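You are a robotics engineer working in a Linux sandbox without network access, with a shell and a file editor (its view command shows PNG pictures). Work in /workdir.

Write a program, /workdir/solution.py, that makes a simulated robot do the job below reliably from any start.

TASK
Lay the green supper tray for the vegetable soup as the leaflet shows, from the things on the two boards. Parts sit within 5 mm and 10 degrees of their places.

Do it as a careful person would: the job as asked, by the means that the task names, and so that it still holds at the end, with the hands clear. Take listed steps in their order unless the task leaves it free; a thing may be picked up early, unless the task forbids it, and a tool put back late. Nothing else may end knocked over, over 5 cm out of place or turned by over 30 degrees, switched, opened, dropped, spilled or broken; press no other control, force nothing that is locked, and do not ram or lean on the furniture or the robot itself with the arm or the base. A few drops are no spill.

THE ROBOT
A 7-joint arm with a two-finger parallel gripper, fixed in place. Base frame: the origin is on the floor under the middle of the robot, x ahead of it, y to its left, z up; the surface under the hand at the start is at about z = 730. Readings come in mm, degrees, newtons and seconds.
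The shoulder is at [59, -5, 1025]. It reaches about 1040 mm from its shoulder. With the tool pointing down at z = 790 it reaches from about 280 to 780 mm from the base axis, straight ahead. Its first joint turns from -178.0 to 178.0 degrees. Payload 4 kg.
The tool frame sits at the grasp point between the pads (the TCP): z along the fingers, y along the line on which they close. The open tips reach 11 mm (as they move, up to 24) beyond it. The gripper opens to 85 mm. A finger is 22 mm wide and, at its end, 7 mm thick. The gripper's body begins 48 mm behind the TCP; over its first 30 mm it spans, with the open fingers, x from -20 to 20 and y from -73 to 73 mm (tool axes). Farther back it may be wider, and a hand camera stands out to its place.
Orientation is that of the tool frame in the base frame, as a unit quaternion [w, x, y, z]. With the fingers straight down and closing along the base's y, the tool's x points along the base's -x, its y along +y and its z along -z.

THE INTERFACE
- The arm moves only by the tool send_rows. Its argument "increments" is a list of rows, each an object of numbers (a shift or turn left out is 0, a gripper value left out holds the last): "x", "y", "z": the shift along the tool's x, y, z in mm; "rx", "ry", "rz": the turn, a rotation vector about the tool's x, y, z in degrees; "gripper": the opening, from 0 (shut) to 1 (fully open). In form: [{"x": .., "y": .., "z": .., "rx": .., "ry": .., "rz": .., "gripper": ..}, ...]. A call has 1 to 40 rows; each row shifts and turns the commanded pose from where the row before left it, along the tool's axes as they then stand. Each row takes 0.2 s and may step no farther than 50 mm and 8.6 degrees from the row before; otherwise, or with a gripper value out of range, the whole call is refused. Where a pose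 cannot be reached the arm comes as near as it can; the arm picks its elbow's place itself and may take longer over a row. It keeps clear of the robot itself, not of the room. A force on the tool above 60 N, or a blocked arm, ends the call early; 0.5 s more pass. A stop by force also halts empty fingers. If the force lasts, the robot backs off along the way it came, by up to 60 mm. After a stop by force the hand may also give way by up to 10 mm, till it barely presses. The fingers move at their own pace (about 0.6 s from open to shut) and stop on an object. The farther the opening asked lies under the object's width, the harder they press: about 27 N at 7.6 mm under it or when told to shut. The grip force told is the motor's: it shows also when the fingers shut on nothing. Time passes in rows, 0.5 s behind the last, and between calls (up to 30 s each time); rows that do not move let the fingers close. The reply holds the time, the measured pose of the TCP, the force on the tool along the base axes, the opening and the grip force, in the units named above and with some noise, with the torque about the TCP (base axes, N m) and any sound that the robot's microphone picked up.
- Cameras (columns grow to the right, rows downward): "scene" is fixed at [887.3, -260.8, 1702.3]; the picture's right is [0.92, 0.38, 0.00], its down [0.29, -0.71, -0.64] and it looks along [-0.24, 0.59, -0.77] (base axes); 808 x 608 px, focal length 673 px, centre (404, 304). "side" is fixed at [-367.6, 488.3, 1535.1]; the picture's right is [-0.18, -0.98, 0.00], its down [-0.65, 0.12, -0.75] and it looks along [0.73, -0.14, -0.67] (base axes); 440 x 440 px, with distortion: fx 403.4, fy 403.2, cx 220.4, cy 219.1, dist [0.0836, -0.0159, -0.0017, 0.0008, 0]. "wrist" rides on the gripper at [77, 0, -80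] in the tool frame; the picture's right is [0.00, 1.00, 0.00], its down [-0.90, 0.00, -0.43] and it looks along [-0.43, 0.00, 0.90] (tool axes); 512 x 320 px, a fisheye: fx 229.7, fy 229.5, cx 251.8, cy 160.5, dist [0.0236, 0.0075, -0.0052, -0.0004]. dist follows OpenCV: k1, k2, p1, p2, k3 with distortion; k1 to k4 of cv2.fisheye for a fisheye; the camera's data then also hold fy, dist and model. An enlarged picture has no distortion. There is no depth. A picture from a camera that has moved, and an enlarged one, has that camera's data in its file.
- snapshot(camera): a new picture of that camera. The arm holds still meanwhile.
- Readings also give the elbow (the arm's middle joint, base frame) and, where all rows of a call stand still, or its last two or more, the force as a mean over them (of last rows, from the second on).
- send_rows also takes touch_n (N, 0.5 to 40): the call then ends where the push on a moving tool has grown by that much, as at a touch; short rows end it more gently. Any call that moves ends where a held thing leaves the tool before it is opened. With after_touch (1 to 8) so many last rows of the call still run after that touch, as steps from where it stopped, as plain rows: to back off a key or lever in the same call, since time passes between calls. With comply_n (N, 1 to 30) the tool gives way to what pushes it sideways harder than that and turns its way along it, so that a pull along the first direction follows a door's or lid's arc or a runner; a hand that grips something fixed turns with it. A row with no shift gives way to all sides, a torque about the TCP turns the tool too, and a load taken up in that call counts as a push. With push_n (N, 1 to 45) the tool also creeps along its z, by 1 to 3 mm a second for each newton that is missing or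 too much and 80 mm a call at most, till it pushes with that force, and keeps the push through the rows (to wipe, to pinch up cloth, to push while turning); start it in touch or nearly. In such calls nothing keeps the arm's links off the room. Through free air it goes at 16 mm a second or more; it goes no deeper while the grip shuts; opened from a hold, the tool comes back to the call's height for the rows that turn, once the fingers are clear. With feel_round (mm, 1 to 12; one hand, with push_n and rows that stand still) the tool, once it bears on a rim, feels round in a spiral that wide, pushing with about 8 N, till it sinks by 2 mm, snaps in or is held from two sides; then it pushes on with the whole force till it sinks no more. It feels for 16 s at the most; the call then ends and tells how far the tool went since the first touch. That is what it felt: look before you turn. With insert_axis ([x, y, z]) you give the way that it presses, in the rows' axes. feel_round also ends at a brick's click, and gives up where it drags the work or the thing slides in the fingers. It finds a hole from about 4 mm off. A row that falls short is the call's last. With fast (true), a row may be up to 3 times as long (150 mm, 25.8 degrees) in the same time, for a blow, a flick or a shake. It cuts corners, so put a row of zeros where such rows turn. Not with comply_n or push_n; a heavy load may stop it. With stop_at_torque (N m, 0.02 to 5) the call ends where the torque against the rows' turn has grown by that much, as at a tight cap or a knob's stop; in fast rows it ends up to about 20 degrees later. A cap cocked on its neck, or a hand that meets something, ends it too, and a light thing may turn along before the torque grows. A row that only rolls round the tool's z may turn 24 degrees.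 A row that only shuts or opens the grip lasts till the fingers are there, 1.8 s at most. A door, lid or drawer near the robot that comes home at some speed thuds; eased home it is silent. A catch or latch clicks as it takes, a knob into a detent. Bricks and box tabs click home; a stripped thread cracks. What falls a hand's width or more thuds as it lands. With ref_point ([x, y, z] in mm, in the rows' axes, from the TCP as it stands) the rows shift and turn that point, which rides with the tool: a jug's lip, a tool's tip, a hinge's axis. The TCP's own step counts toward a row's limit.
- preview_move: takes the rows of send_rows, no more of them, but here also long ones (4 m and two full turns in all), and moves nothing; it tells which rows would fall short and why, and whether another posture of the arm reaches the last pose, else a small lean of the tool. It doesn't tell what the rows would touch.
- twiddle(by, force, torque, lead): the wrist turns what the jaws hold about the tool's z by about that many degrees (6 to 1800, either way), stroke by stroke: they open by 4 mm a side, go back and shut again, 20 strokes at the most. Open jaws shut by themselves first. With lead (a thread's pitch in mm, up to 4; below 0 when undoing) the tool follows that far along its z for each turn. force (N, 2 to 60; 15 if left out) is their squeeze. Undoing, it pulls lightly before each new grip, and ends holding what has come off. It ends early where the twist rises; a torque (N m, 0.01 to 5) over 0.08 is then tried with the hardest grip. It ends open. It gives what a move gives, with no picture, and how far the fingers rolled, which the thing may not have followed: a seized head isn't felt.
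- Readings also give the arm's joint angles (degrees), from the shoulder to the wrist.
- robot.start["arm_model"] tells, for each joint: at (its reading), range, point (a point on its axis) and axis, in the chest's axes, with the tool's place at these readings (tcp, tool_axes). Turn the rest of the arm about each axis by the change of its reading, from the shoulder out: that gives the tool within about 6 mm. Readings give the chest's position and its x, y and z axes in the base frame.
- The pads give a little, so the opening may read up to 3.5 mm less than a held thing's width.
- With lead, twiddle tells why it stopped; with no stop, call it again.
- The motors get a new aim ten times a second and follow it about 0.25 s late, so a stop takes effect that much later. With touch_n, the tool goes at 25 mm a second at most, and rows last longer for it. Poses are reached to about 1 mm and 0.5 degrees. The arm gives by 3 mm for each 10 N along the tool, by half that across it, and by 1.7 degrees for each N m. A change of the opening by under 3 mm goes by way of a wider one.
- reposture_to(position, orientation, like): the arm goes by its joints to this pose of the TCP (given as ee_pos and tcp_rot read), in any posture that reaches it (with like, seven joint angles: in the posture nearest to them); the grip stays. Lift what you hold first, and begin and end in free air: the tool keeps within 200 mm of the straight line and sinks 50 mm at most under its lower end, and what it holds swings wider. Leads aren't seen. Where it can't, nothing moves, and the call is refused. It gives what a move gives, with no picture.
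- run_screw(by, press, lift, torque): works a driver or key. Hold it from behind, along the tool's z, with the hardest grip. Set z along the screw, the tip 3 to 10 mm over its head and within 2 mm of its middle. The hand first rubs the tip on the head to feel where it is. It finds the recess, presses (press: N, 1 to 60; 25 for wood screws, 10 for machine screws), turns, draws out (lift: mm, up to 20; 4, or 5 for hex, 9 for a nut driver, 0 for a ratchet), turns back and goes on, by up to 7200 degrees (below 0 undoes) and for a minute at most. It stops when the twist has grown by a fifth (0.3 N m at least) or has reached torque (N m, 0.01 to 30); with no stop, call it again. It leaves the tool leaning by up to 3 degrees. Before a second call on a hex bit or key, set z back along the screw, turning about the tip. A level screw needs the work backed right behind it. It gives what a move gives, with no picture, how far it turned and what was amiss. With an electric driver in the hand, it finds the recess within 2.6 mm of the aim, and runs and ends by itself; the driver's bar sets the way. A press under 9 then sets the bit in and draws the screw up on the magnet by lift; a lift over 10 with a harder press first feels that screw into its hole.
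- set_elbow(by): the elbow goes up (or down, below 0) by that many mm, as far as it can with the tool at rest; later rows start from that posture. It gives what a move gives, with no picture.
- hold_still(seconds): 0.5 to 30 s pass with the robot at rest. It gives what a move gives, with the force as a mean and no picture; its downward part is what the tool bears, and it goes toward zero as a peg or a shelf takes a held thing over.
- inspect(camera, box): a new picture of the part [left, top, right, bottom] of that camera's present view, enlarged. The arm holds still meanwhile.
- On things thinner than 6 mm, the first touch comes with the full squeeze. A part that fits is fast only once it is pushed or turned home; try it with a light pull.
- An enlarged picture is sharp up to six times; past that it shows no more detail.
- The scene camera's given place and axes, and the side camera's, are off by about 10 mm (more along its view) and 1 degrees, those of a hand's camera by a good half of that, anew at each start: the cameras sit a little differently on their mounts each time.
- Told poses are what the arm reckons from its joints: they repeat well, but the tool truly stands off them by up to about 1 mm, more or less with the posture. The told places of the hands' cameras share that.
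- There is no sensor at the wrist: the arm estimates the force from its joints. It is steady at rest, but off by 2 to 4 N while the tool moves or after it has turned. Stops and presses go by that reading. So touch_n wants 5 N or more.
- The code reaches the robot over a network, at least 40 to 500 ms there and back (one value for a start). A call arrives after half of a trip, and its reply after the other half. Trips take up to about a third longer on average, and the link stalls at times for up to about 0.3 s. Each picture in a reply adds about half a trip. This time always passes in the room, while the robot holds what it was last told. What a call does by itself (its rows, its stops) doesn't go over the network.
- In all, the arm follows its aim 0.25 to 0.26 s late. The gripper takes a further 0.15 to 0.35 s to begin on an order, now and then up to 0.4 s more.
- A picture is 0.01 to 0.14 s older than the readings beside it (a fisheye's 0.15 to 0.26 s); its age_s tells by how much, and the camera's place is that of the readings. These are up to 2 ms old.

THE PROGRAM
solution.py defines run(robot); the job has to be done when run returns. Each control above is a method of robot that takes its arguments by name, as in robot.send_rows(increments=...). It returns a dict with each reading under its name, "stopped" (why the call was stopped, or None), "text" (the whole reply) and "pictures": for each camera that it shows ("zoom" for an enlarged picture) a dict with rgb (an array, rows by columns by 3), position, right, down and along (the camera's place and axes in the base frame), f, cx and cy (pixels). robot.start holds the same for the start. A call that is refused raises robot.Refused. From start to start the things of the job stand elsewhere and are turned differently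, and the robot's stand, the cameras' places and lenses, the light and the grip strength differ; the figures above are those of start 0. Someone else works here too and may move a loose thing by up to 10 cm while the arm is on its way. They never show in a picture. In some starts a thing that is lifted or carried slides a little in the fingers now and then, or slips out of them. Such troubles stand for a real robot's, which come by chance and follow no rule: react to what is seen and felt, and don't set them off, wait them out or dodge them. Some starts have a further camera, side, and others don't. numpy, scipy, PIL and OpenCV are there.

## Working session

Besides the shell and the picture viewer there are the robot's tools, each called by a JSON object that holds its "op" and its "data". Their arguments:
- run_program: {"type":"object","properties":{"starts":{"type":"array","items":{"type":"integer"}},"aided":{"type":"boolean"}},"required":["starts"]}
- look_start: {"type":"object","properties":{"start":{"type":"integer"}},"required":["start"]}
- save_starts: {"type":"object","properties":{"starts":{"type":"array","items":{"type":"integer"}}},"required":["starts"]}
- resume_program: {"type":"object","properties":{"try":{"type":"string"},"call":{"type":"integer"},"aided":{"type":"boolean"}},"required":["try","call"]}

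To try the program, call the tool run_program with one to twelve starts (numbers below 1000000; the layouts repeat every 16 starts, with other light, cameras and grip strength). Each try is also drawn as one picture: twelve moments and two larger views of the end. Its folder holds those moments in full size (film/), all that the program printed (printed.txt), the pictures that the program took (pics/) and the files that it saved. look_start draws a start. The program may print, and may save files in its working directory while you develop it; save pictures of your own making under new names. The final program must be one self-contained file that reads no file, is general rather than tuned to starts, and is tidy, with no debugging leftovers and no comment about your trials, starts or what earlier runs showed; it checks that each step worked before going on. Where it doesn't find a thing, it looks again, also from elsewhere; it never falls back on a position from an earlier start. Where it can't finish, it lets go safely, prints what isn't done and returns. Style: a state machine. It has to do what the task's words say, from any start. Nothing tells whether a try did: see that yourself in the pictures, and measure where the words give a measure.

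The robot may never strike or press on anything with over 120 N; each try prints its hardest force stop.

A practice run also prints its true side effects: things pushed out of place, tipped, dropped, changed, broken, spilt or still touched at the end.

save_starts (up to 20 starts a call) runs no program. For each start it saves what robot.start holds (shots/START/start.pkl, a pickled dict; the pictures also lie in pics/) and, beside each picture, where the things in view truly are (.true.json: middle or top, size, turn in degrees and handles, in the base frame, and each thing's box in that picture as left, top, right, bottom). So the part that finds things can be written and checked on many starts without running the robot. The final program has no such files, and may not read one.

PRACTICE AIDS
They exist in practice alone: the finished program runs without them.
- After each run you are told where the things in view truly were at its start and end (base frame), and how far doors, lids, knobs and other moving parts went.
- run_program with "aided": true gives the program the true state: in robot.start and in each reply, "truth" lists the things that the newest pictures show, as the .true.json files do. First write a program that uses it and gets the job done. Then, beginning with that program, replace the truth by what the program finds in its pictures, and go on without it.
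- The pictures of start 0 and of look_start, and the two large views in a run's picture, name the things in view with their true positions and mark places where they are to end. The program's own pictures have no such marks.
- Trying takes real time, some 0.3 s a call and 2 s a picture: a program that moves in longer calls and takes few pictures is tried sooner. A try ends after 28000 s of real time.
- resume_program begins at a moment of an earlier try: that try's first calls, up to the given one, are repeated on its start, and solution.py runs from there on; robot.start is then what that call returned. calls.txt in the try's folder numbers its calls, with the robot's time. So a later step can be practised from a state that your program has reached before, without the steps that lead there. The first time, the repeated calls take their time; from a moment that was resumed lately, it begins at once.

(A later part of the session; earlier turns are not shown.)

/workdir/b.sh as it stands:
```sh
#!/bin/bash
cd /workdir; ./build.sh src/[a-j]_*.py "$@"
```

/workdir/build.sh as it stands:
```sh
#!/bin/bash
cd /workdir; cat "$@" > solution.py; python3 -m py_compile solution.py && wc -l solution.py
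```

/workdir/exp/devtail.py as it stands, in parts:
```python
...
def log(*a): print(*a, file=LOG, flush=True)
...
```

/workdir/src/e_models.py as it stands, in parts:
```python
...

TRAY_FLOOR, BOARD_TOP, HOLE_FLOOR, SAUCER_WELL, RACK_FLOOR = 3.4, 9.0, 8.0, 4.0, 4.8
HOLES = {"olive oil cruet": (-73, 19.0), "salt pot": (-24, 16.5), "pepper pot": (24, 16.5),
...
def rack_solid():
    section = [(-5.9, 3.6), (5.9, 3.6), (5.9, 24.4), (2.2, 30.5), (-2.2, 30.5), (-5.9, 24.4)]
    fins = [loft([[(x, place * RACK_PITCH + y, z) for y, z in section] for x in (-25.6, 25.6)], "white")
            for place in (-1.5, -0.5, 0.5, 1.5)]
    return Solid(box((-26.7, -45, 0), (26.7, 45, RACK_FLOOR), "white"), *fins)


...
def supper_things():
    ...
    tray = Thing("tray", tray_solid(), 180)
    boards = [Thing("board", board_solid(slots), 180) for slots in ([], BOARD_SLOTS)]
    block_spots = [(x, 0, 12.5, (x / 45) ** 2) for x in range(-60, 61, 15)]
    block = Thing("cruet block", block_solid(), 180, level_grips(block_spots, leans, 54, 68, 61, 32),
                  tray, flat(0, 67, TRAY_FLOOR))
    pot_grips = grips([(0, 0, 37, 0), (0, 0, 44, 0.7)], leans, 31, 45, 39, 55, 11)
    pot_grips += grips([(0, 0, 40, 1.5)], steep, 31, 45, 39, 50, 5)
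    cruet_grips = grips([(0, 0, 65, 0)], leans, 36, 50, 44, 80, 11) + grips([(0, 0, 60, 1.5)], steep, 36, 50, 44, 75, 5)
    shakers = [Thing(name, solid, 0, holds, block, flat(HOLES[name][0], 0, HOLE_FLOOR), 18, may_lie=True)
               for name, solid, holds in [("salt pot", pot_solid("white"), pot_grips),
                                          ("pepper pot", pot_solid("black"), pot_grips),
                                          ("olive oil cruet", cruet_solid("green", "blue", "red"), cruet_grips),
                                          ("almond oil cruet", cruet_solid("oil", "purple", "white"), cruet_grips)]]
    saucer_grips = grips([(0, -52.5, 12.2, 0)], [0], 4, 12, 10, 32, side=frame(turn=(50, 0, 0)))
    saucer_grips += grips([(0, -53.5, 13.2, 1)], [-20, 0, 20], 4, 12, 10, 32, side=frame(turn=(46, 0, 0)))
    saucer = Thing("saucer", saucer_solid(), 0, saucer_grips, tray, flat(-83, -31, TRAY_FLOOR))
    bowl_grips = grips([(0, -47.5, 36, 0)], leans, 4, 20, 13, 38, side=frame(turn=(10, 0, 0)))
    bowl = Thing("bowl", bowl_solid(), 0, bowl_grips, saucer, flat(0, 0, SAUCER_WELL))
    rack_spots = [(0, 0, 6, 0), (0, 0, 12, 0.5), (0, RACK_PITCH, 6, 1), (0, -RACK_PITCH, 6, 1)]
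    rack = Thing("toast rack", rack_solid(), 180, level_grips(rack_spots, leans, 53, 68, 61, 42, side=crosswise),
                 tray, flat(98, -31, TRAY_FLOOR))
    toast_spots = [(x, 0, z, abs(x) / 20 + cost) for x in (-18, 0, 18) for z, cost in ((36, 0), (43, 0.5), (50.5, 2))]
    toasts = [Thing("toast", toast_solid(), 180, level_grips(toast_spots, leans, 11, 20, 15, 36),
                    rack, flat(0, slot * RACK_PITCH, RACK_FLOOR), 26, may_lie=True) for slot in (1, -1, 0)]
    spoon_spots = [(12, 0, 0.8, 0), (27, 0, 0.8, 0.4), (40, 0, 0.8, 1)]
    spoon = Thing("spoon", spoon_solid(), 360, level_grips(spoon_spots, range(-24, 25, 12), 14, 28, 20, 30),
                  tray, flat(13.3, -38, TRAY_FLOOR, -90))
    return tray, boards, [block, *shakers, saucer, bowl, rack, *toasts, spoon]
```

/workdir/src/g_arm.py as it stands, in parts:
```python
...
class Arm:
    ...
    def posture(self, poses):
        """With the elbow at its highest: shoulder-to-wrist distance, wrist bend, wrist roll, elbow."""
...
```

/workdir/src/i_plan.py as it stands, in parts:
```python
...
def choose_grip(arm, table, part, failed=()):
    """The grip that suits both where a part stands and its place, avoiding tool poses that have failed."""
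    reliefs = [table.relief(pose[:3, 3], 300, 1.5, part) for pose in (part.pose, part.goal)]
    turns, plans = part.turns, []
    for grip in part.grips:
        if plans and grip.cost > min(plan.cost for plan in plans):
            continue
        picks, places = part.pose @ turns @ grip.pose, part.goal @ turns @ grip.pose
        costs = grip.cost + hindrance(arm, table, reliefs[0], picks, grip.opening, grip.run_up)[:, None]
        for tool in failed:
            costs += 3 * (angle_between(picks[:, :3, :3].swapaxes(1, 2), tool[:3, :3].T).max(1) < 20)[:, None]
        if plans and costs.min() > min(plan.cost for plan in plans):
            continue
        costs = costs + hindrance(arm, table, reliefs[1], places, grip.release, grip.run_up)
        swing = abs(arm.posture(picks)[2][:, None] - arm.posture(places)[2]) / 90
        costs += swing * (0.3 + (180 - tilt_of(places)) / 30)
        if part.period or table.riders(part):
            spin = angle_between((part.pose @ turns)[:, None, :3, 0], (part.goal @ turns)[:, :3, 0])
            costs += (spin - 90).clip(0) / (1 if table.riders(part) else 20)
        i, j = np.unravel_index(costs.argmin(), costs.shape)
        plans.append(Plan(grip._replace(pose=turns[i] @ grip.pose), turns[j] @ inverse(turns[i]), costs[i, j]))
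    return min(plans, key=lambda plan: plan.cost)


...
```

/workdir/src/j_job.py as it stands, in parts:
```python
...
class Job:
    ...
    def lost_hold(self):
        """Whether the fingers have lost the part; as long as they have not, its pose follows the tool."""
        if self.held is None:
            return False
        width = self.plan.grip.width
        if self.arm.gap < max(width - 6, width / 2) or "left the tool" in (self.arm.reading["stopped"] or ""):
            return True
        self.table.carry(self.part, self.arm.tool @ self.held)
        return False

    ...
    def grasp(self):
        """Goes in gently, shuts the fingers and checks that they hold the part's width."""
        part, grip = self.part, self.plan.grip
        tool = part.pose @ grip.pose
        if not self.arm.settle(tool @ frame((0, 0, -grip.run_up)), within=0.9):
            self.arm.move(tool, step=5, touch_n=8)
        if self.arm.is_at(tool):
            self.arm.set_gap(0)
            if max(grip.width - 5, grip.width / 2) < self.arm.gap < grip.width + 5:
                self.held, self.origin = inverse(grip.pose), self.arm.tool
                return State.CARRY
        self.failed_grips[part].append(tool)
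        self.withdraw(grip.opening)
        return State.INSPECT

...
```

```bash
cd /workdir && awk '/^INSPECT/{n++} n>=1 && n<=3' runs/012_start4/log.txt | cut -c1-250 | head -120
```

```text
INSPECT cruet block t36.5
    f 19 t61.4 z 210 err [-0.4  1.9  0.5] [ 0.2  0.2 -0. ] F [0.5, 0.1, -2.1] gap 85.2 j7 114.7   
    pic 16 wrist
    pic 17 scene
    pic 18 side
      fit cruet block 3.0 3 sup 0.78 fill 0.70 seen 2.9 moved [-0.2 -0.  -0.1] [ 0. -0.  0.]
      fit cruet block 1.5 3 sup 0.78 fill 0.70 seen 2.9 moved [-0.  -0.  -0.2] [-0. -0.  0.]
      fit salt pot 1.5 3 sup 0.66 fill 0.81 seen 3.0 moved [-0.  0.  0.] [0.3 0.2 0.3]
      fit pepper pot 1.5 3 sup 0.55 fill 0.65 seen 3.0 moved [ 0.8 -0.5 -0. ] [-0.1 -0.4 -0.4]
      fit olive oil cruet 1.5 3 sup 0.50 fill 0.72 seen 2.7 moved [-0.1  0.8 -0.1] [-0.1  0.1  0.4]
      fit almond oil cruet 1.5 3 sup 0.56 fill 0.73 seen 2.6 moved [ 0.  0. -0.] [ 0.1 -0.  -0.3]
      fit toast 1.5 3 sup 0.45 fill 0.65 seen 2.5 moved [-0.1  0.6 -0.2] [ 0.  -0.   0.1]
      fit toast 1.5 3 sup 0.44 fill 0.58 seen 2.0 moved [-0.3 -0.1 -0.3] [-0.1 -0.1 -0.3]
      fit toast 1.5 3 sup 0.44 fill 0.57 seen 2.4 moved [ 0.   0.7 -0.3] [-0.  -0.1 -0.2]
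  => inspect APPROACH cpu 1.2 cost 0.2 lean 0 strain 0.0 at [302.5  70.4   8.8] tilt 0 grip [-15.    0.   12.5] TRUE err [-1.   0.  -0.6] yaw -0.0 tilt 0
APPROACH cruet block t61.4
    f 25 t70.0 z 161 err [-0.5  0.8 -0. ] [-0.  -0.1  0. ] F [0.8, -2.1, -1.8] gap 68.3 j7 -44.9   
    f 4 t74.8 z 74 err [-0.1 -0.6  0.5] [-0.  -0.1 -0.2] F [0.4, -1.8, -2.1] gap 68.0 j7 -56.9   
    pic 19 wrist
      fit cruet block 3.0 1 sup 0.68 fill 0.63 seen 1.0 moved [ 0.6 -0.1  0.7] [-0.5  0.1 -0. ]
      fit cruet block 3.0 4 sup 0.74 fill 0.68 seen 3.9 moved [ 0.4 -0.2  0.5] [-0.1  0.  -0. ]
      fit cruet block 1.5 4 sup 0.74 fill 0.68 seen 3.9 moved [0.  0.  0.2] [-0.1 -0.   0. ]
  => approach GRASP cpu 0.2  TRUE err [-0.6 -0.2 -0.2] yaw -0.0 tilt 0
GRASP cruet block t74.8
    f 1 t76.5 z 74 err [ 0.5 -0.3  0.1] [-0.  -0.2 -0.2] F [0.3, -1.3, -2.0] gap 68.0 j7 -56.9   
    f 7 t78.8 z 42 err [ 0.5 -0.2 -0.3] [-0.  -0.2 -0.2] F [-1.2, 1.7, 1.1] gap 68.0 j7 -56.7 {'touch_n': 8}  
    f 2 t80.9 z 42 err [ 0.2  0.2 -0.3] [-0.2  0.3  0.1] F [-0.3, 0.6, -1.0] gap 54.1 j7 -57.2   
  => grasp CARRY cpu 0.0  
CARRY cruet block t80.9
    f 2 t82.2 z 56 err [0.7 0.3 0.2] [-0.2  0.2 -0. ] F [0.1, 1.2, -2.8] gap 54.1 j7 -57.2   
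    f 14 t84.7 z 64 err [ 115.8 -111.4    0.2] [0.1 0.  0.1] F [-0.4, 3.1, -1.0] gap 0.0 j7 -67.6  stopped in row 9: the held thing left the tool; the commanded pose is  
    f 2 t86.0 z 94 err [ 0.3 -2.3 -0.7] [-0.1  0.3 -0. ] F [0.0, 0.8, 0.4] gap 0.0 j7 -67.9   
  => carry SEARCH cpu 0.0  
SEARCH cruet block t86.0
    f 9 t88.6 z 219 err [ 0.1 -1.1  0.1] [-0.1  0.1 -0. ] F [1.5, 1.8, -0.7] gap 84.8 j7 -60.8   
    pic 20 wrist
    pic 21 scene
    pic 22 side
    f 7 t93.3 z 236 err [ 0.1 -0.9  0.7] [0.  0.2 0. ] F [1.7, 0.4, -2.9] gap 84.8 j7 -11.5   
    pic 23 wrist
    f 15 t97.6 z 246 err [-0.3 -1.  -0.4] [-0.3  0.  -0.3] F [0.5, 1.9, 0.7] gap 84.8 j7 62.3   
    pic 24 wrist
      search cruet block sup 0.70 fill 0.69 seen 5.0 [258.1  69.6  21.5] tilt 0
      fit salt pot 1.5 5 sup 0.57 fill 0.73 seen 5.0 moved [-0.1  0.1  0. ] [0.1 0.2 0.4]
      fit pepper pot 1.5 5 sup 0.47 fill 0.57 seen 5.0 moved [ 0.7 -0.2 -0. ] [ 0.1 -0.3 -0.5]
      fit olive oil cruet 1.5 5 sup 0.43 fill 0.67 seen 5.0 moved [ 0.1  0.7 -0.5] [ 0.  -0.2  0.3]
      fit almond oil cruet 1.5 5 sup 0.49 fill 0.66 seen 4.2 moved [-0.2 -0.  -0.4] [-0.1  0.  -0.3]
      fit toast 1.5 5 sup 0.43 fill 0.66 seen 4.5 moved [ 0.   0.2 -0.1] [-0.1  0.2  0.3]
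      fit toast 1.5 5 sup 0.45 fill 0.42 seen 4.4 moved [-0.3 -0.1 -0.3] [-0.1  0.  -0.1]
      fit toast 1.5 5 sup 0.43 fill 0.49 seen 4.4 moved [-0.   0.1 -0.1] [-0.  0.  0.]
  => search CHOOSE cpu 1.6  
CHOOSE cruet block t97.6
  => choose INSPECT cpu 0.0  
INSPECT cruet block t97.6
    f 19 t104.5 z 213 err [ 0.1 -0.6 -0.4] [ 0.  -0.   0.3] F [-0.2, 1.4, -1.3] gap 84.8 j7 -60.2   
    pic 25 wrist
    pic 26 scene
    pic 27 side
      fit cruet block 3.0 3 sup 0.77 fill 0.73 seen 3.0 moved [ 0.2 -0.1  0.2] [-0.  0.  0.]
      fit cruet block 1.5 3 sup 0.78 fill 0.73 seen 3.0 moved [ 0.  0. -0.] [-0.  0. -0.]
      fit salt pot 1.5 3 sup 0.65 fill 0.79 seen 2.9 moved [ 0.2 -0.1  0.1] [0.3 0.1 0.5]
      fit olive oil cruet 1.5 3 sup 0.52 fill 0.71 seen 2.3 moved [ 0.2  1.  -0. ] [-0.   0.   0.1]
      fit almond oil cruet 1.5 3 sup 0.56 fill 0.72 seen 2.5 moved [ 0.5 -0.1 -0.1] [ 0.1 -0.  -0.1]
      fit toast 1.5 3 sup 0.46 fill 0.65 seen 2.0 moved [ 0.4  0.1 -0. ] [-0.  -0.  -0.2]
      fit toast 1.5 3 sup 0.45 fill 0.56 seen 1.6 moved [ 0.3 -0.4 -0.1] [-0.1 -0.  -0. ]
      fit toast 1.5 3 sup 0.44 fill 0.57 seen 1.8 moved [ 0.4  0.2 -0.1] [-0.1 -0.1 -0.2]
  => inspect APPROACH cpu 1.1 cost 0.1 lean 0 strain 0.0 at [258.3  69.7   9. ] tilt 0 grip [ 0.   0.  12.5] TRUE err [-0.6 -0.1 -0.4] yaw 0.2 tilt 0
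APPROACH cruet block t104.5
    f 5 t109.0 z 161 err [-0.4 -0.3  0.3] [ 0.  -0.   0.3] F [0.9, 1.7, -0.1] gap 68.0 j7 -59.0   
    f 4 t111.5 z 75 err [ 0.2 -0.7  1. ] [ 0.2 -0.1  0.3] F [0.7, 1.4, -0.5] gap 68.0 j7 -59.3   
    pic 28 wrist
      fit cruet block 3.0 1 sup 0.71 fill 0.63 seen 1.0 moved [ 0.  -0.2  0.4] [-0.2 -0.1 -0.1]
      fit cruet block 3.0 4 sup 0.75 fill 0.70 seen 4.0 moved [ 0.  -0.2  0.3] [-0.1  0.  -0. ]
      fit cruet block 1.5 4 sup 0.75 fill 0.70 seen 4.0 moved [0.  0.  0.1] [-0.1  0.   0. ]
  => approach GRASP cpu 0.2  TRUE err [-0.6 -0.2 -0.2] yaw 0.1 tilt 0
GRASP cruet block t111.5
    f 1 t113.2 z 74 err [ 0.1 -0.6  0.4] [ 0.1 -0.1 -0.3] F [0.2, 0.9, -0.2] gap 68.0 j7 -58.9   
    f 7 t115.6 z 42 err [ 0.4 -0.2 -0.1] [ 0.1 -0.1 -0.2] F [-0.3, -1.0, 0.3] gap 68.0 j7 -58.7 {'touch_n': 8}  
    f 2 t117.7 z 43 err [ 0.4 -0.1  0.7] [ 0.  -0.  -0.3] F [0.0, -1.3, 0.6] gap 54.1 j7 -58.7   
  => grasp CARRY cpu 0.0  
CARRY cruet block t117.7
    f 2 t118.9 z 56 err [-0.3 -0.3  0.1] [ 0.  -0.  -0.2] F [-1.7, 0.0, -0.2] gap 54.1 j7 -58.8   
    f 12 t122.3 z 64 err [ 0.9  0.3 -0.4] [-0.2  0.2  0.3] F [-0.3, 1.1, -1.2] gap 54.1 j7 -81.1   
    f 1 t123.4 z 50 err [ 0.6  0.2 -0.2] [-0.2  0.2  0.3] F [0.0, -2.8, -1.3] gap 54.1 j7 -81.0   
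  => carry ALIGN cpu 0.0  
ALIGN cruet block t123.4
    pic 29 wrist
    pic 30 scene
    pic 31 side
      fit cruet block 2.5 3 sup 0.81 fill 0.76 seen 2.3 moved [-0.4  0.5 -0.7] [-0.   0.  -0.2]
      fit cruet block 7.0 3 sup 0.81 fill 0.76 seen 2.3 moved [-0.4  0.5 -0.7] [-0.   0.  -0.2]
      fit tray 3.0 3 sup 0.49 fill 0.89 seen 1.9 moved [-0.3  0.3  0.6] [-0.  -0.1  0. ]
      fit tray 1.5 3 sup 0.50 fill 0.89 seen 1.9 moved [-0.1  0.2  0.1] [ 0.2 -0.1  0. ]
    f 1 t126.2 z 50 err [ 0.8 -0.2 -0.8] [ 0.1 -0.3  0.1] F [0.4, -1.0, -1.6] gap 54.1 j7 -80.2   
    f 1 t127.3 z 51 err [-0.6  0.9  0.1] [-0.2  0.1  0. ] F [0.5, -1.1, -1.3] gap 54.1 j7 -80.7   
    f 1 t128.4 z 51 err [-0.3  0.7 -0.1] [-0.2  0.1  0. ] F [0.8, -1.0, -1.4] gap 54.1 j7 -80.7   
  => align LOWER cpu 0.4 hold change [-0.7 -0.   0.7] [-0.   0.   0.2] support TRUE err [-0.9  0.4 -0.4] yaw 0.2 tilt 0 TRUE err [-1.   0.5  1.2] yaw 0.1 tilt 0
LOWER cruet block t128.4
    f 7 t130.7 z 38 err [ 0.4 -0.1  6.4] [-0.2  0.1  0. ] F [-1.0, -0.7, 0.3] gap 54.1 j7 -80.5 {'touch_n': 6} stopped in row 7: the force on the tool changed by as much as was aske 
  => lower RELEASE cpu 0.0  
RELEASE cruet block t130.7
    f 2 t132.3 z 38 err [0. 0. 0.] [ 0.  0. -0.] F [-0.7, -0.5, 0.0] gap 61.5 j7 -80.5   
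    f 4 t133.9 z 69 err [-0.4  0.  -0.1] [ 0.   0.1 -0. ] F [-1.3, 1.2, -0.3] gap 61.5 j7 -80.7   
  => release VERIFY cpu 0.0  
VERIFY cruet block t133.9
    f 8 t136.6 z 235 err [-1.2 -1.2 -0. ] [ 0.5 -0.2  0.2] F [-1.0, 0.5, -0.8] gap 85.2 j7 -81.3   
    pic 32 wrist
    pic 33 scene
    pic 34 side
      fit tray 3.0 3 sup 0.51 fill 0.92 seen 2.4 moved [ 0.2 -0.7 -0.7] [ 0.1 -0.1 -0.1]
      fit tray 1.5 3 sup 0.51 fill 0.91 seen 2.4 moved [-0.1  0.  -0.3] [ 0.2 -0.1 -0. ]
      fit cruet block 3.0 3 sup 0.76 fill 0.78 seen 3.0 moved [ 0.1 -0.  -0.2] [ 0.1 -0.1 -0. ]
      fit cruet block 1.5 3 sup 0.76 fill 0.78 seen 3.0 moved [0.  0.1 0.2] [ 0. -0.  0.]
  => verify CHOOSE cpu 0.3 offset [0.7 0.2] [-0.2  0.5  0.2] laid True TRUE err [-0.2  0.7 -0.8] yaw 0.1 tilt 0
CHOOSE cruet block t136.6
  => choose INSPECT cpu 0.0  
INSPECT salt pot t136.6
    f 10 t141.7 z 231 err [-0.1 -0.5 -0.6] [-0.1 -0.1 -0.2] F [-2.3, 0.9, 1.1] gap 85.2 j7 -99.4   
    pic 35 wrist
    pic 36 scene
```

```bash
cd /workdir && grep -A1 -E "^LOWER" runs/012_start4/log.txt | grep -v '^--' | cut -c1-170; grep -E "fit .*(saucer|bowl|spoon|rack)" runs/012_start4/log.txt | awk '{k=$2 $3; for(i=1;i<=NF;i++){if($i=="sup")s=$(i+1); if($i=="fill")f=$(i+1)}; printf "%s %s/%s; ", substr($2,1,3),s,f}' | cut -c1-2500; du -sh runs/012_start4; df -h /workdir | tail -1
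```

```text
LOWER cruet block t128.4
    f 7 t130.7 z 38 err [ 0.4 -0.1  6.4] [-0.2  0.1  0. ] F [-1.0, -0.7, 0.3] gap 54.1 j7 -80.5 {'touch_n': 6} stopped in row 7: the force on the tool changed by as much 
LOWER salt pot t163.3
    f 13 t166.8 z 60 err [-0.7 -0.3  5.4] [ 0.1 -0.1 -0.2] F [0.0, -1.3, 0.2] gap 29.9 j7 -98.6 {'touch_n': 6} stopped in row 13: the force on the tool changed by as much
LOWER pepper pot t204.0
    f 13 t207.7 z 60 err [0.4 0.2 5.1] [ 0.2  0.  -0.1] F [0.9, -0.3, 0.6] gap 30.4 j7 46.6 {'touch_n': 6} stopped in row 13: the force on the tool changed by as much as 
LOWER olive oil cruet t248.0
    f 13 t251.7 z 85 err [-0.5 -0.3  3.3] [0.1 0.2 0.1] F [1.2, -1.4, 1.7] gap 35.5 j7 102.1 {'touch_n': 6} stopped in row 13: the force on the tool changed by as much as
LOWER almond oil cruet t292.3
    f 13 t296.0 z 88 err [ 0.2 -0.5  5.4] [-0.  -0.1 -0.3] F [-1.0, 0.0, -0.5] gap 35.5 j7 -101.9 {'touch_n': 6} stopped in row 13: the force on the tool changed by as mu
LOWER saucer t337.1
    f 7 t339.6 z 30 err [-0.4  0.1  5.6] [ 0.4 -0.2 -0.2] F [0.0, 0.0, 1.9] gap 3.2 j7 62.4 {'touch_n': 6} stopped in row 7: the force on the tool changed by as much as w
LOWER bowl t373.0
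    f 7 t375.2 z 69 err [0.4 0.4 6.3] [-0.1  0.1  0.2] F [-0.2, 0.2, 0.9] gap 5.3 j7 -7.9 {'touch_n': 6} stopped in row 7: the force on the tool changed by as much as was
LOWER toast rack t412.9
    f 7 t415.0 z 30 err [ 0.6 -0.2  7.6] [-0.3 -0.1  0. ] F [0.3, -0.6, -0.2] gap 52.0 j7 44.6 {'touch_n': 6} stopped in row 6: the force on the tool changed by as much a
LOWER toast t452.1
    f 16 t456.1 z 70 err [-0.3  0.3  7.7] [ 0.3 -0.1 -0.2] F [-0.1, 1.2, 1.3] gap 10.9 j7 -69.9 {'touch_n': 6} stopped in row 16: the force on the tool changed by as much
LOWER toast t492.0
    f 16 t495.9 z 71 err [-0.  -0.1  8.2] [-0.1 -0.1  0.1] F [1.1, 0.0, 0.0] gap 10.9 j7 -64.9 {'touch_n': 6} stopped in row 15: the force on the tool changed by as much 
LOWER toast t532.5
    f 16 t536.4 z 87 err [1.1 0.2 9. ] [0.1 0.1 0.2] F [0.4, -1.1, 1.8] gap 10.9 j7 -80.7 {'touch_n': 6} stopped in row 15: the force on the tool changed by as much as wa
LOWER spoon t576.6
    f 7 t578.9 z 30 err [1.5 1.4 7.9] [-0.1  0.4  0. ] F [3.0, -0.2, 0.8] gap 15.1 j7 3.9 {'touch_n': 6} stopped in row 7: the force on the tool changed by as much as was
sau 0.64/0.91; sau 0.64/0.91; bow 0.42/0.81; spo 0.71/0.80; sau 0.80/0.80; sau 0.68/0.88; sau 0.68/0.88; sau 0.31/0.66; sau 0.50/0.80; sau 0.50/0.81; sau 0.32/0.66; sau 0.56/0.83; sau 0.56/0.83; sau 0.67/0.89; sau 0.65/0.90; bow 0.42/0.77; bow 0.42/0.77; sau 0.66/0.78; toa 0.53/0.85; spo 0.75/0.80; bow 0.63/0.66; bow 0.46/0.74; bow 0.46/0.74; bow 0.52/0.77; bow 0.52/0.77; sau 0.69/0.42; sau 0.69/0.42; sau 0.56/0.53; sau 0.57/0.54; bow 0.38/0.83; bow 0.37/0.83; toa 0.56/0.86; toa 0.56/0.86; sau 0.59/0.50; bow 0.37/0.79; spo 0.77/0.85; toa 0.52/0.69; toa 0.55/0.82; toa 0.55/0.82; toa 0.48/0.53; toa 0.48/0.53; toa 0.48/0.75; toa 0.48/0.75; toa 0.49/0.66; toa 0.48/0.66;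 toa 0.47/0.68; toa 0.46/0.68; toa 0.38/0.38; toa 0.38/0.38; toa 0.41/0.62; toa 0.40/0.61; toa 0.47/0.44; toa 0.45/0.45; toa 0.36/0.49; toa 0.36/0.49; spo 0.77/0.84; spo 0.77/0.85; spo 0.68/0.78; spo 0.74/0.81; spo 0.74/0.82; spo 0.62/0.69; spo 0.62/0.68; spo 0.72/0.69; spo 0.72/0.70; sau 0.55/0.54; sau 0.56/0.54; bow 0.39/0.83; bow 0.38/0.83; toa 0.36/0.45; toa 0.35/0.44; spo 0.70/0.67; spo 0.68/0.69; 
94M	runs/012_start4
/dev/vda        252G  2.3G   79G   3% /
```

```bash
cd /workdir && cat > sub.py <<'E'
def sub(f,a,b):
    f='/workdir/src/'+f; s=open(f).read(); assert a in s,(f,a); open(f,'w').write(s.replace(a,b,1))
E
python3 - <<'E'
from sub import sub
sub('e_models.py','HOLE_FLOOR, SAUCER_WELL, RACK_FLOOR = 3.4, 9.0, 8.0, 4.0, 4.8','HOLE_FLOOR, SAUCER_WELL, RACK_FLOOR = 3.4, 9.0, 6.5, 4.0, 6.3')
sub('e_models.py','(26.7, 45, RACK_FLOOR)','(26.7, 45, 4.8)')
sub('e_models.py','HOLE_FLOOR), 18, may','HOLE_FLOOR), 19, may')
sub('e_models.py','RACK_FLOOR), 26, may','RACK_FLOOR), 24, may')
sub('j_job.py','max(width - 6, width / 2)','max(width - 6, 1)')
sub('j_job.py','max(grip.width - 5, grip.width / 2)','max(grip.width - 5, 1.5)')
sub('i_plan.py','''        for tool in failed:''','''        rolls = arm.posture(picks)[2][:, None]
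        costs += abs(rolls - arm.reading["joint angles"][6]) / 400
        for tool in failed:''')
sub('i_plan.py','abs(arm.posture(picks)[2][:, None] - arm.posture(places)[2])','abs(rolls - arm.posture(places)[2])')
E
./b.sh exp/devtail.py; cat > lg.sh <<'E'
#!/bin/bash
# short account of a run: unusual transitions only
for d in "$@"; do echo "== $d"; cat /workdir/runs/$d/printed.txt | tail -4 | cut -c1-220
awk '/^[A-Z_]+ /{cur=$0} /=> /{k=$2" "$3; if(k!="choose INSPECT"&&k!="inspect APPROACH"&&k!="approach GRASP"&&k!="grasp CARRY"&&k!="carry ALIGN"&&k!="align LOWER"&&k!="lower RELEASE"&&k!="release VERIFY"&&k!="survey CHOOSE"&&k!="choose REVIEW"&&k!="search CHOOSE"&&!(k=="verify CHOOSE"&&$0~/laid True/)&&!(k=="align ALIGN"&&cur~/saucer/)) print NR": "cur" "substr($0,3,150)} /stopped/&&!/changed by as much/{print NR": "cur" STOP "substr($0,index($0,"stopped"),60)} /out of reach|thud|sound/{print NR": "cur" "substr($0,length($0)-100)}' /workdir/runs/$d/log.txt; done
E
chmod +x lg.sh; ./lg.sh 012_start4
```

```text
1643 solution.py
== 012_start4
The tray is laid.
real 625 cpu 52 {'survey': 1, 'choose': 14, 'inspect': 13, 'approach': 13, 'grasp': 13, 'carry': 13, 'search': 1, 'align': 13, 'lower': 12, 'release': 12, 'verify': 12, 'review': 1}
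87: CARRY cruet block t80.9 STOP stopped in row 9: the held thing left the tool; the commande
89: CARRY cruet block t80.9 => carry SEARCH cpu 0.0  
881: REVIEW  t585.6 => review END cpu 2.5 [0.4 0.3] [1.  0.2] [1.9 0.2] [1.3 0.2] [1.5 0.1] [2.4 0.3] [1.1 0.2] [1.9 0.3] [1.5 0.5] [1.7 1. ] [0.8 0.9] [1.6 0.4] 
```

{"op": "run_program", "data": {"starts": [0,7,9,14], "aided": true}}

```text
start 0: the program ran to its end; ended at 480 s after 277 calls; force stops 0; side effects: none; picture: runs/013_start0/film.png
truly, at the start (base frame, mm): green supper tray middle [461.0, 402.0, 738.0], turned -43.0 degrees; cruet block middle [712.0, 224.0, 752.0], turned -45.0 degrees; olive oil cruet middle [672.0, 162.0, 797.0], turned 30.0 degrees; salt pot middle [735.0, 386.0, 760.0], turned -116.0 degrees; pepper pot middle [597.0, 55.0, 760.0], turned 72.0 degrees; almond oil cruet middle [551.0, 191.0, 797.0], turned -171.0 degrees; yellow saucer middle [192.0, 694.0, 749.0], turned -48.0 degrees; yellow bowl middle [312.0, 612.0, 766.0], turned -43.0 degrees; toast rack middle [211.0, 513.0, 754.0], turned 42.0 degrees; toast half middle [675.0, 42.0, 768.0], turned -45.0 degrees; toast half middle [701.0, 67.0, 768.0], turned -45.0 degrees; toast half middle [726.0, 93.0, 768.0], turned -45.0 degrees; yellow spoon middle [122.0, 610.0, 750.0], turned -48.0 degrees; beech board middle [680.0, 157.0, 742.0], turned -45.0 degrees
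truly, at the end (base frame, mm): green supper tray middle [461.0, 402.0, 738.0], turned -43.0 degrees; cruet block middle [507.0, 452.0, 747.0], turned -43.0 degrees; olive oil cruet middle [321.0, 827.0, 748.0], turned 118.0 degrees; salt pot middle [489.0, 473.0, 773.0], turned -55.0 degrees; pepper pot middle [524.0, 434.0, 770.0], turned 113.0 degrees; almond oil cruet middle [551.0, 191.0, 797.0], turned -171.0 degrees; yellow saucer middle [192.0, 694.0, 749.0], turned -48.0 degrees; yellow bowl middle [312.0, 612.0, 766.0], turned -43.0 degrees; toast rack middle [211.0, 513.0, 754.0], turned 42.0 degrees; toast half middle [675.0, 42.0, 768.0], turned -45.0 degrees; toast half middle [701.0, 67.0, 768.0], turned -45.0 degrees; toast half middle [726.0, 93.0, 768.0], turned -45.0 degrees; yellow spoon middle [122.0, 610.0, 750.0], turned -48.0 degrees; beech board middle [211.0, 615.0, 734.0], turned -48.0 degrees; tumbler middle [198.0, 933.0, 776.0], turned -45.0 degrees; tumbler middle [318.0, 884.0, 776.0], turned -45.0 degrees
Not done, as the olive oil cruet was not found: olive oil cruet, almond oil cruet, saucer, bowl, toast rack, toast, toast, toast, spoon.
real 484 cpu 45 {'survey': 1, 'choose': 4, 'inspect': 6, 'approach': 5, 'grasp': 4, 'carry': 6, 'align': 3, 'lower': 3, 'release': 3, 'verify': 3, 'search': 6, 'give_up': 1}

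start 7: the program ran to its end; ended at 969 s after 610 calls; force stops 0; side effects: none; picture: runs/013_start7/film.png
truly, at the start (base frame, mm): green supper tray middle [512.0, 234.0, 738.0], turned -45.0 degrees; cruet block middle [850.0, 93.0, 750.0], turned 148.0 degrees; olive oil cruet middle [701.0, 48.0, 797.0], turned 92.0 degrees; salt pot middle [621.0, -46.0, 761.0], turned 82.0 degrees; pepper pot middle [810.0, 252.0, 760.0], turned -122.0 degrees; almond oil cruet middle [643.0, 26.0, 797.0], turned -133.0 degrees; yellow saucer middle [194.0, 643.0, 746.0], turned 124.0 degrees; yellow bowl middle [370.0, 487.0, 766.0], turned -34.0 degrees; toast rack middle [310.0, 398.0, 754.0], turned 56.0 degrees; toast half middle [746.0, -99.0, 768.0], turned -45.0 degrees; toast half middle [771.0, -74.0, 768.0], turned -45.0 degrees; toast half middle [797.0, -48.0, 768.0], turned -45.0 degrees; yellow spoon middle [200.0, 469.0, 750.0], turned -34.0 degrees; beech board middle [285.0, 496.0, 734.0], turned -34.0 degrees
truly, at the end (base frame, mm): green supper tray middle [512.0, 234.0, 738.0], turned -45.0 degrees; cruet block middle [560.0, 283.0, 747.0], turned 135.0 degrees; olive oil cruet middle [507.0, 334.0, 798.0], turned 124.0 degrees; salt pot middle [544.0, 300.0, 770.0], turned 123.0 degrees; pepper pot middle [577.0, 266.0, 770.0], turned -80.0 degrees; almond oil cruet middle [613.0, 232.0, 798.0], turned -111.0 degrees; yellow saucer middle [432.0, 273.0, 744.0], turned -174.0 degrees; yellow bowl middle [432.0, 273.0, 765.0], turned -51.0 degrees; toast rack middle [561.0, 144.0, 749.0], turned -45.0 degrees; toast half middle [744.0, -97.0, 768.0], turned -46.0 degrees; toast half middle [543.0, 126.0, 769.0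], turned -45.0 degrees; toast half middle [579.0, 162.0, 769.0], turned -45.0 degrees; yellow spoon middle [200.0, 468.0, 750.0], turned -34.0 degrees; beech board middle [751.0, 16.0, 742.0], turned -45.0 degrees; soup bowl middle [886.0, -200.0, 758.0], turned -36.0 degrees; soup spoon middle [1015.0, 53.0, 741.0], turned 37.0 degrees
Not done, as the toast could not be put in its place: toast, spoon.
real 906 cpu 72 {'survey': 1, 'choose': 17, 'inspect': 28, 'approach': 27, 'grasp': 16, 'carry': 16, 'align': 17, 'lower': 10, 'release': 10, 'verify': 10, 'put_back': 6, 'search': 6, 'give_up': 1}

start 9: the program ran to its end; ended at 196 s after 133 calls; force stops 0; side effects: none; picture: runs/013_start9/film.png
truly, at the start (base frame, mm): green supper tray middle [465.0, 286.0, 738.0], turned -50.0 degrees; cruet block middle [739.0, 113.0, 752.0], turned -38.0 degrees; olive oil cruet middle [762.0, 266.0, 788.0], turned -101.0 degrees; salt pot middle [601.0, 53.0, 769.0], turned -33.0 degrees; pepper pot middle [850.0, 29.0, 769.0], turned -112.0 degrees; almond oil cruet middle [636.0, -19.0, 797.0], turned 0.0 degrees; yellow saucer middle [205.0, 682.0, 748.0], turned -41.0 degrees; yellow bowl middle [340.0, 548.0, 766.0], turned 177.0 degrees; toast rack middle [218.0, 396.0, 754.0], turned 120.0 degrees; toast half middle [724.0, -73.0, 768.0], turned -38.0 degrees; toast half middle [746.0, -44.0, 768.0], turned -38.0 degrees; toast half middle [768.0, -16.0, 768.0], turned -38.0 degrees; yellow spoon middle [127.0, 510.0, 750.0], turned -41.0 degrees; beech board middle [715.0, 42.0, 742.0], turned -38.0 degrees; soup bowl middle [861.0, -170.0, 758.0], turned -58.0 degrees
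truly, at the end (base frame, mm): green supper tray middle [465.0, 286.0, 738.0], turned -50.0 degrees; cruet block middle [516.0, 329.0, 747.0], turned -50.0 degrees; olive oil cruet middle [762.0, 266.0, 788.0], turned -101.0 degrees; salt pot middle [502.0, 347.0, 770.0], turned 0.0 degrees; pepper pot middle [850.0, 29.0, 769.0], turned -112.0 degrees; almond oil cruet middle [636.0, -19.0, 797.0], turned 0.0 degrees; yellow saucer middle [205.0, 682.0, 748.0], turned -41.0 degrees; yellow bowl middle [340.0, 548.0, 766.0], turned 177.0 degrees; toast rack middle [218.0, 396.0, 754.0], turned 120.0 degrees; toast half middle [724.0, -73.0, 768.0], turned -38.0 degrees; toast half middle [746.0, -44.0, 768.0], turned -38.0 degrees; toast half middle [768.0, -16.0, 768.0], turned -38.0 degrees; yellow spoon middle [127.0, 510.0, 750.0], turned -41.0 degrees; beech board middle [715.0, 42.0, 742.0], turned -38.0 degrees; soup bowl middle [861.0, -170.0, 758.0], turned -58.0 degrees; soup spoon middle [980.0, 88.0, 741.0], turned 37.0 degrees
Not done, as the pepper pot could not be put in its place: pepper pot, olive oil cruet, almond oil cruet, saucer, bowl, toast rack, toast, toast, toast, spoon.
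real 243 cpu 38 {'survey': 1, 'choose': 3, 'inspect': 11, 'approach': 10, 'grasp': 2, 'carry': 2, 'align': 2, 'lower': 2, 'release': 2, 'verify': 2, 'give_up': 1}

start 14: the program ran to its end; ended at 575 s after 362 calls; force stops 0; side effects: none; picture: runs/013_start14/film.png
truly, at the start (base frame, mm): green supper tray middle [513.0, 172.0, 738.0], turned -44.0 degrees; cruet block middle [828.0, -31.0, 752.0], turned 115.0 degrees; olive oil cruet middle [715.0, -67.0, 797.0], turned 115.0 degrees; salt pot middle [605.0, -55.0, 769.0], turned 109.0 degrees; pepper pot middle [766.0, -252.0, 760.0], turned 55.0 degrees; almond oil cruet middle [634.0, -116.0, 788.0], turned -105.0 degrees; yellow saucer middle [300.0, 543.0, 748.0], turned 180.0 degrees; yellow bowl middle [361.0, 374.0, 766.0], turned -47.0 degrees; toast rack middle [294.0, 291.0, 754.0], turned -132.0 degrees; toast half middle [746.0, -170.0, 768.0], turned -45.0 degrees; toast half middle [772.0, -145.0, 768.0], turned -45.0 degrees; toast half middle [797.0, -119.0, 768.0], turned -45.0 degrees; yellow spoon middle [191.0, 394.0, 750.0], turned -47.0 degrees; soup spoon middle [638.0, 416.0, 768.0], turned -48.0 degrees; bread slice middle [746.0, 332.0, 769.0]; bread plate middle [728.0, 326.0, 749.0], turned -45.0 degrees
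truly, at the end (base frame, mm): green supper tray middle [513.0, 172.0, 738.0], turned -44.0 degrees; cruet block middle [560.0, 220.0, 747.0], turned 136.0 degrees; olive oil cruet middle [507.0, 272.0, 798.0], turned 144.0 degrees; salt pot middle [543.0, 237.0, 770.0], turned 139.0 degrees; pepper pot middle [577.0, 203.0, 770.0], turned 125.0 degrees; almond oil cruet middle [612.0, 169.0, 798.0], turned -75.0 degrees; yellow saucer middle [434.0, 205.0, 744.0], turned -76.0 degrees; yellow bowl middle [434.0, 205.0, 765.0], turned -66.0 degrees; toast rack middle [294.0, 291.0, 754.0], turned -132.0 degrees; toast half middle [746.0, -170.0, 768.0], turned -45.0 degrees; toast half middle [772.0, -145.0, 768.0], turned -45.0 degrees; toast half middle [797.0, -119.0, 768.0], turned -45.0 degrees; yellow spoon middle [191.0, 394.0, 750.0], turned -47.0 degrees; beech board middle [281.0, 401.0, 734.0], turned -47.0 degrees; tumbler middle [389.0, 672.0, 776.0], turned -45.0 degrees; tumbler middle [268.0, 721.0, 776.0], turned -45.0 degrees
Not done, as the saucer was not found: saucer, toast rack, toast, toast, toast, spoon.
real 590 cpu 48 {'survey': 1, 'choose': 8, 'inspect': 9, 'approach': 8, 'grasp': 7, 'carry': 7, 'align': 7, 'lower': 7, 'release': 7, 'verify': 7, 'search': 6, 'give_up': 1}
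```

```bash
cd /workdir && ./lg.sh 013_start0 013_start9 013_start14 | cut -c1-200; awk '/^INSPECT olive/{n=1} n' runs/013_start0/log.txt | grep -v "      fit" | cut -c1-220 | head -60
```

```text
== 013_start0
Not done, as the olive oil cruet was not found: olive oil cruet, almond oil cruet, saucer, bowl, toast rack, toast, toast, toast, spoon.
real 484 cpu 45 {'survey': 1, 'choose': 4, 'inspect': 6, 'approach': 5, 'grasp': 4, 'carry': 6, 'align': 3, 'lower': 3, 'release': 3, 'verify': 3, 'search': 6, 'give_up': 1}
132: APPROACH salt pot t96.0 => approach INSPECT cpu 0.1  TRUE err [-79.7   1.3  -0.2] yaw 0.0 tilt 0
140: INSPECT salt pot t102.2 => inspect INSPECT cpu 1.1  TRUE err [-0.4  0.8 -0.3] yaw 0.0 tilt 0
289: CARRY olive oil cruet t206.3 => carry CARRY cpu 0.0  
294: CARRY olive oil cruet t214.5 => carry CARRY cpu 0.0  
300: CARRY olive oil cruet t219.3 => carry SEARCH cpu 0.0  
334: SEARCH olive oil cruet t225.6 => search SEARCH cpu 3.1  
367: SEARCH olive oil cruet t273.1 => search SEARCH cpu 2.8  
401: SEARCH olive oil cruet t323.8 => search SEARCH cpu 3.1  
434: SEARCH olive oil cruet t374.2 => search SEARCH cpu 2.9  
468: SEARCH olive oil cruet t424.9 => search SEARCH cpu 3.0  
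470: SEARCH olive oil cruet t476.5 => search GIVE_UP cpu 0.0  
473: GIVE_UP olive oil cruet t476.5 => give_up END cpu 0.0  
== 013_start9
Not done, as the pepper pot could not be put in its place: pepper pot, olive oil cruet, almond oil cruet, saucer, bowl, toast rack, toast, toast, toast, spoon.
real 243 cpu 38 {'survey': 1, 'choose': 3, 'inspect': 11, 'approach': 10, 'grasp': 2, 'carry': 2, 'align': 2, 'lower': 2, 'release': 2, 'verify': 2, 'give_up': 1}
200: APPROACH pepper pot t129.2 => approach INSPECT cpu 0.1  TRUE err [-0.8  1.1  0.6] yaw -0.0 tilt 0
218: APPROACH pepper pot t137.2 => approach INSPECT cpu 0.1  TRUE err [-1.   1.5  0.6] yaw -0.0 tilt 0
236: APPROACH pepper pot t145.2 => approach INSPECT cpu 0.1  TRUE err [-0.9  1.4  0.6] yaw -0.0 tilt 0
254: APPROACH pepper pot t152.9 => approach INSPECT cpu 0.1  TRUE err [-1.   1.5  0.6] yaw -0.0 tilt 0
272: APPROACH pepper pot t160.9 => approach INSPECT cpu 0.1  TRUE err [-0.7  1.3  0.6] yaw -0.0 tilt 0
290: APPROACH pepper pot t169.1 => approach INSPECT cpu 0.1  TRUE err [-1.3  1.2  0.6] yaw -0.0 tilt 0
308: APPROACH pepper pot t177.7 => approach INSPECT cpu 0.1  TRUE err [-0.8  1.2  0.6] yaw -0.0 tilt 0
326: APPROACH pepper pot t187.2 => approach INSPECT cpu 0.1  TRUE err [-1.2  1.1  0.6] yaw -0.0 tilt 0
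328: INSPECT pepper pot t193.8 => inspect GIVE_UP cpu 0.0  TRUE err [-1.2  1.1  0.6] yaw -0.0 tilt 0
331: GIVE_UP pepper pot t193.8 => give_up END cpu 0.0  
== 013_start14
Not done, as the saucer was not found: saucer, toast rack, toast, toast, toast, spoon.
real 590 cpu 48 {'survey': 1, 'choose': 8, 'inspect': 9, 'approach': 8, 'grasp': 7, 'carry': 7, 'align': 7, 'lower': 7, 'release': 7, 'verify': 7, 'search': 6, 'give_up': 1}
200: APPROACH pepper pot t130.4 => approach INSPECT cpu 0.1  TRUE err [-0.4 -0.3 -0.2] yaw 0.0 tilt 0
519: INSPECT saucer t331.9 => inspect SEARCH cpu 1.3  TRUE err [-0.5 -1.1 -1.7] yaw 0.0 tilt 0
553: SEARCH saucer t336.7 => search SEARCH cpu 2.2  
586: SEARCH saucer t383.0 => search SEARCH cpu 2.4  
619: SEARCH saucer t428.6 => search SEARCH cpu 2.3  
652: SEARCH saucer t479.7 => search SEARCH cpu 2.2  
685: SEARCH saucer t525.8 => search SEARCH cpu 1.8  
687: SEARCH saucer t572.3 => search GIVE_UP cpu 0.0  
690: GIVE_UP saucer t572.3 => give_up END cpu 0.0  
INSPECT olive oil cruet t188.8
    f 9 t193.9 z 254 err [ 0.2  0.3 -0.5] [0.3 0.1 0.2] F [0.6, -0.5, -2.2] gap 85.1 j7 36.1   
    pic 53 wrist
    pic 54 scene
    pic 55 side
  => inspect APPROACH cpu 0.9 cost 0.2 lean 15 strain 0.0 at [318.7  -9.7   8.8] tilt 0 grip [ 0.   2.8 54.4] TRUE err [0.7 0.1 0. ] yaw 0.0 tilt 0
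APPROACH olive oil cruet t193.9
    f 4 t198.5 z 165 err [-0.3 -0.3  0.9] [-0.1 -0.2 -0.2] F [2.6, -1.8, -1.6] gap 50.3 j7 41.3   
    pic 56 wrist
  => approach GRASP cpu 0.2  TRUE err [ 0.5  0.3 -0.1] yaw 0.0 tilt 0
GRASP olive oil cruet t198.5
    f 1 t200.4 z 163 err [-0.2 -0.6 -0.4] [ 0.  -0.  -0.2] F [1.9, 0.3, -1.8] gap 50.3 j7 41.4   
    f 16 t204.5 z 85 err [ 0.1 -0.  -0.4] [ 0.  -0.  -0.2] F [1.1, 0.1, 1.0] gap 50.3 j7 41.3 {'touch_n': 8}  
    f 2 t206.3 z 86 err [ 0.2 -0.2  0.1] [ 0.  -0.  -0.2] F [1.5, 0.1, 0.9] gap 35.5 j7 41.3   
  => grasp CARRY cpu 0.0  
CARRY olive oil cruet t206.3
    f 5 t208.2 z 119 err [-0.1 -0.2  0.2] [ 0.  -0.  -0.1] F [1.9, 0.6, -1.0] gap 31.8 j7 40.5   
    f 19 t213.1 z 163 err [ 0.8  0.3 -0.3] [-0.2  0.1  0.1] F [1.7, -2.0, -1.4] gap 31.1 j7 38.5   
    f 2 t214.5 z 128 err [0.2 3.7 8.2] [-0.1  0.6 -0.1] F [0.5, 0.0, 12.0] gap 30.7 j7 39.0   
  => carry CARRY cpu 0.0  
CARRY olive oil cruet t214.5
    f 5 t216.4 z 152 err [ 0.3 -3.  -8.9] [ 0.  -0.4  0.2] F [1.4, -0.4, -0.5] gap 30.3 j7 38.5   
    f 3 t218.0 z 158 err [-0.2  0.4 -0.5] [ 0.2 -0.5  0.1] F [1.9, 0.1, -1.6] gap 30.3 j7 38.1   
    f 2 t219.3 z 128 err [0.3 3.3 8.9] [0.1 0.4 0.1] F [-0.2, -0.2, 11.1] gap 30.0 j7 38.6   
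  => carry CARRY cpu 0.0  
CARRY olive oil cruet t219.3
    f 5 t221.3 z 154 err [-0.3 -2.7 -7.9] [ 0.1 -0.4  0. ] F [0.0, -1.6, -1.5] gap 30.0 j7 38.2   
    f 3 t223.0 z 158 err [-0.1 -0.2 -0.6] [ 0.2 -0.1  0.1] F [0.1, -1.3, -1.0] gap 30.0 j7 38.2   
    f 2 t224.3 z 129 err [0.1 3.6 9.3] [-0.4  0.5 -0. ] F [-0.2, 1.0, 11.6] gap 29.6 j7 38.4   
    f 2 t225.6 z 149 err [-0.2 -3.  -9.9] [ 0.2 -0.7 -0.1] F [2.1, -0.6, -2.0] gap 29.6 j7 38.0   
  => carry SEARCH cpu 0.0  
SEARCH olive oil cruet t225.6
    f 9 t228.3 z 236 err [ 0.1 -0.9  0.4] [ 0.  -0.1  0.1] F [0.5, -0.1, 0.9] gap 85.1 j7 64.6   
    pic 57 wrist
    pic 58 scene
    pic 59 side
    f 18 t234.7 z 232 err [ 1.2 -0.7 -0.1] [-0.2 -0.2  0.3] F [0.2, -0.1, -0.9] gap 85.1 j7 4.1   
    pic 60 wrist
    f 8 t238.0 z 234 err [ 0.  -0.4  0.8] [ 0.4  0.2 -0.3] F [1.2, 0.0, -0.3] gap 85.1 j7 -60.1   
    pic 61 wrist
      search olive oil cruet sup 0.11 fill 0.09 seen 5.0 [-98.4 214.8  43. ] tilt 87
    f 11 t242.7 z 302 err [-0.1 -0.6  0.1] [ 0.1 -0.1  0. ] F [0.9, -0.8, 1.2] gap 85.1 j7 -102.0   
    pic 62 wrist
    pic 63 scene
    pic 64 scene
    pic 65 scene
    pic 66 side
    pic 67 side
    pic 68 side
    f 12 t250.6 z 259 err [-0.1 -0.1 -0. ] [ 0.1 -0.  -0.2] F [0.0, -0.5, 0.8] gap 85.1 j7 -41.4   
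    pic 69 wrist
    f 10 t254.3 z 265 err [ 0.2  0.  -0.3] [-0.4  0.1 -0.1] F [1.2, -1.0, -0.7] gap 85.1 j7 4.3   
    pic 70 wrist
    pic 71 scene
    f 13 t259.5 z 272 err [-0.6 -0.6 -0.3] [ 0.2  0.3 -0.2] F [1.0, -1.1, 0.2] gap 85.1 j7 53.5   
    pic 72 wrist
    f 13 t263.7 z 173 err [ 0.2 -0.4 -0.2] [-0.1 -0.   0.2] F [0.5, -2.5, 1.7] gap 85.1 j7 106.2   
    f 1 t264.8 z 157 err [0.4 0.5 0.7] [ 0.1 -0.   0. ] F [-0.2, -1.7, 0.9] gap 85.1 j7 107.1   
    pic 73 wrist
    f 11 t268.9 z 241 err [-0.2  0.5  0.1] [-0.1 -0.   0.1] F [0.8, -3.0, 1.5] gap 85.1 j7 55.4   
```

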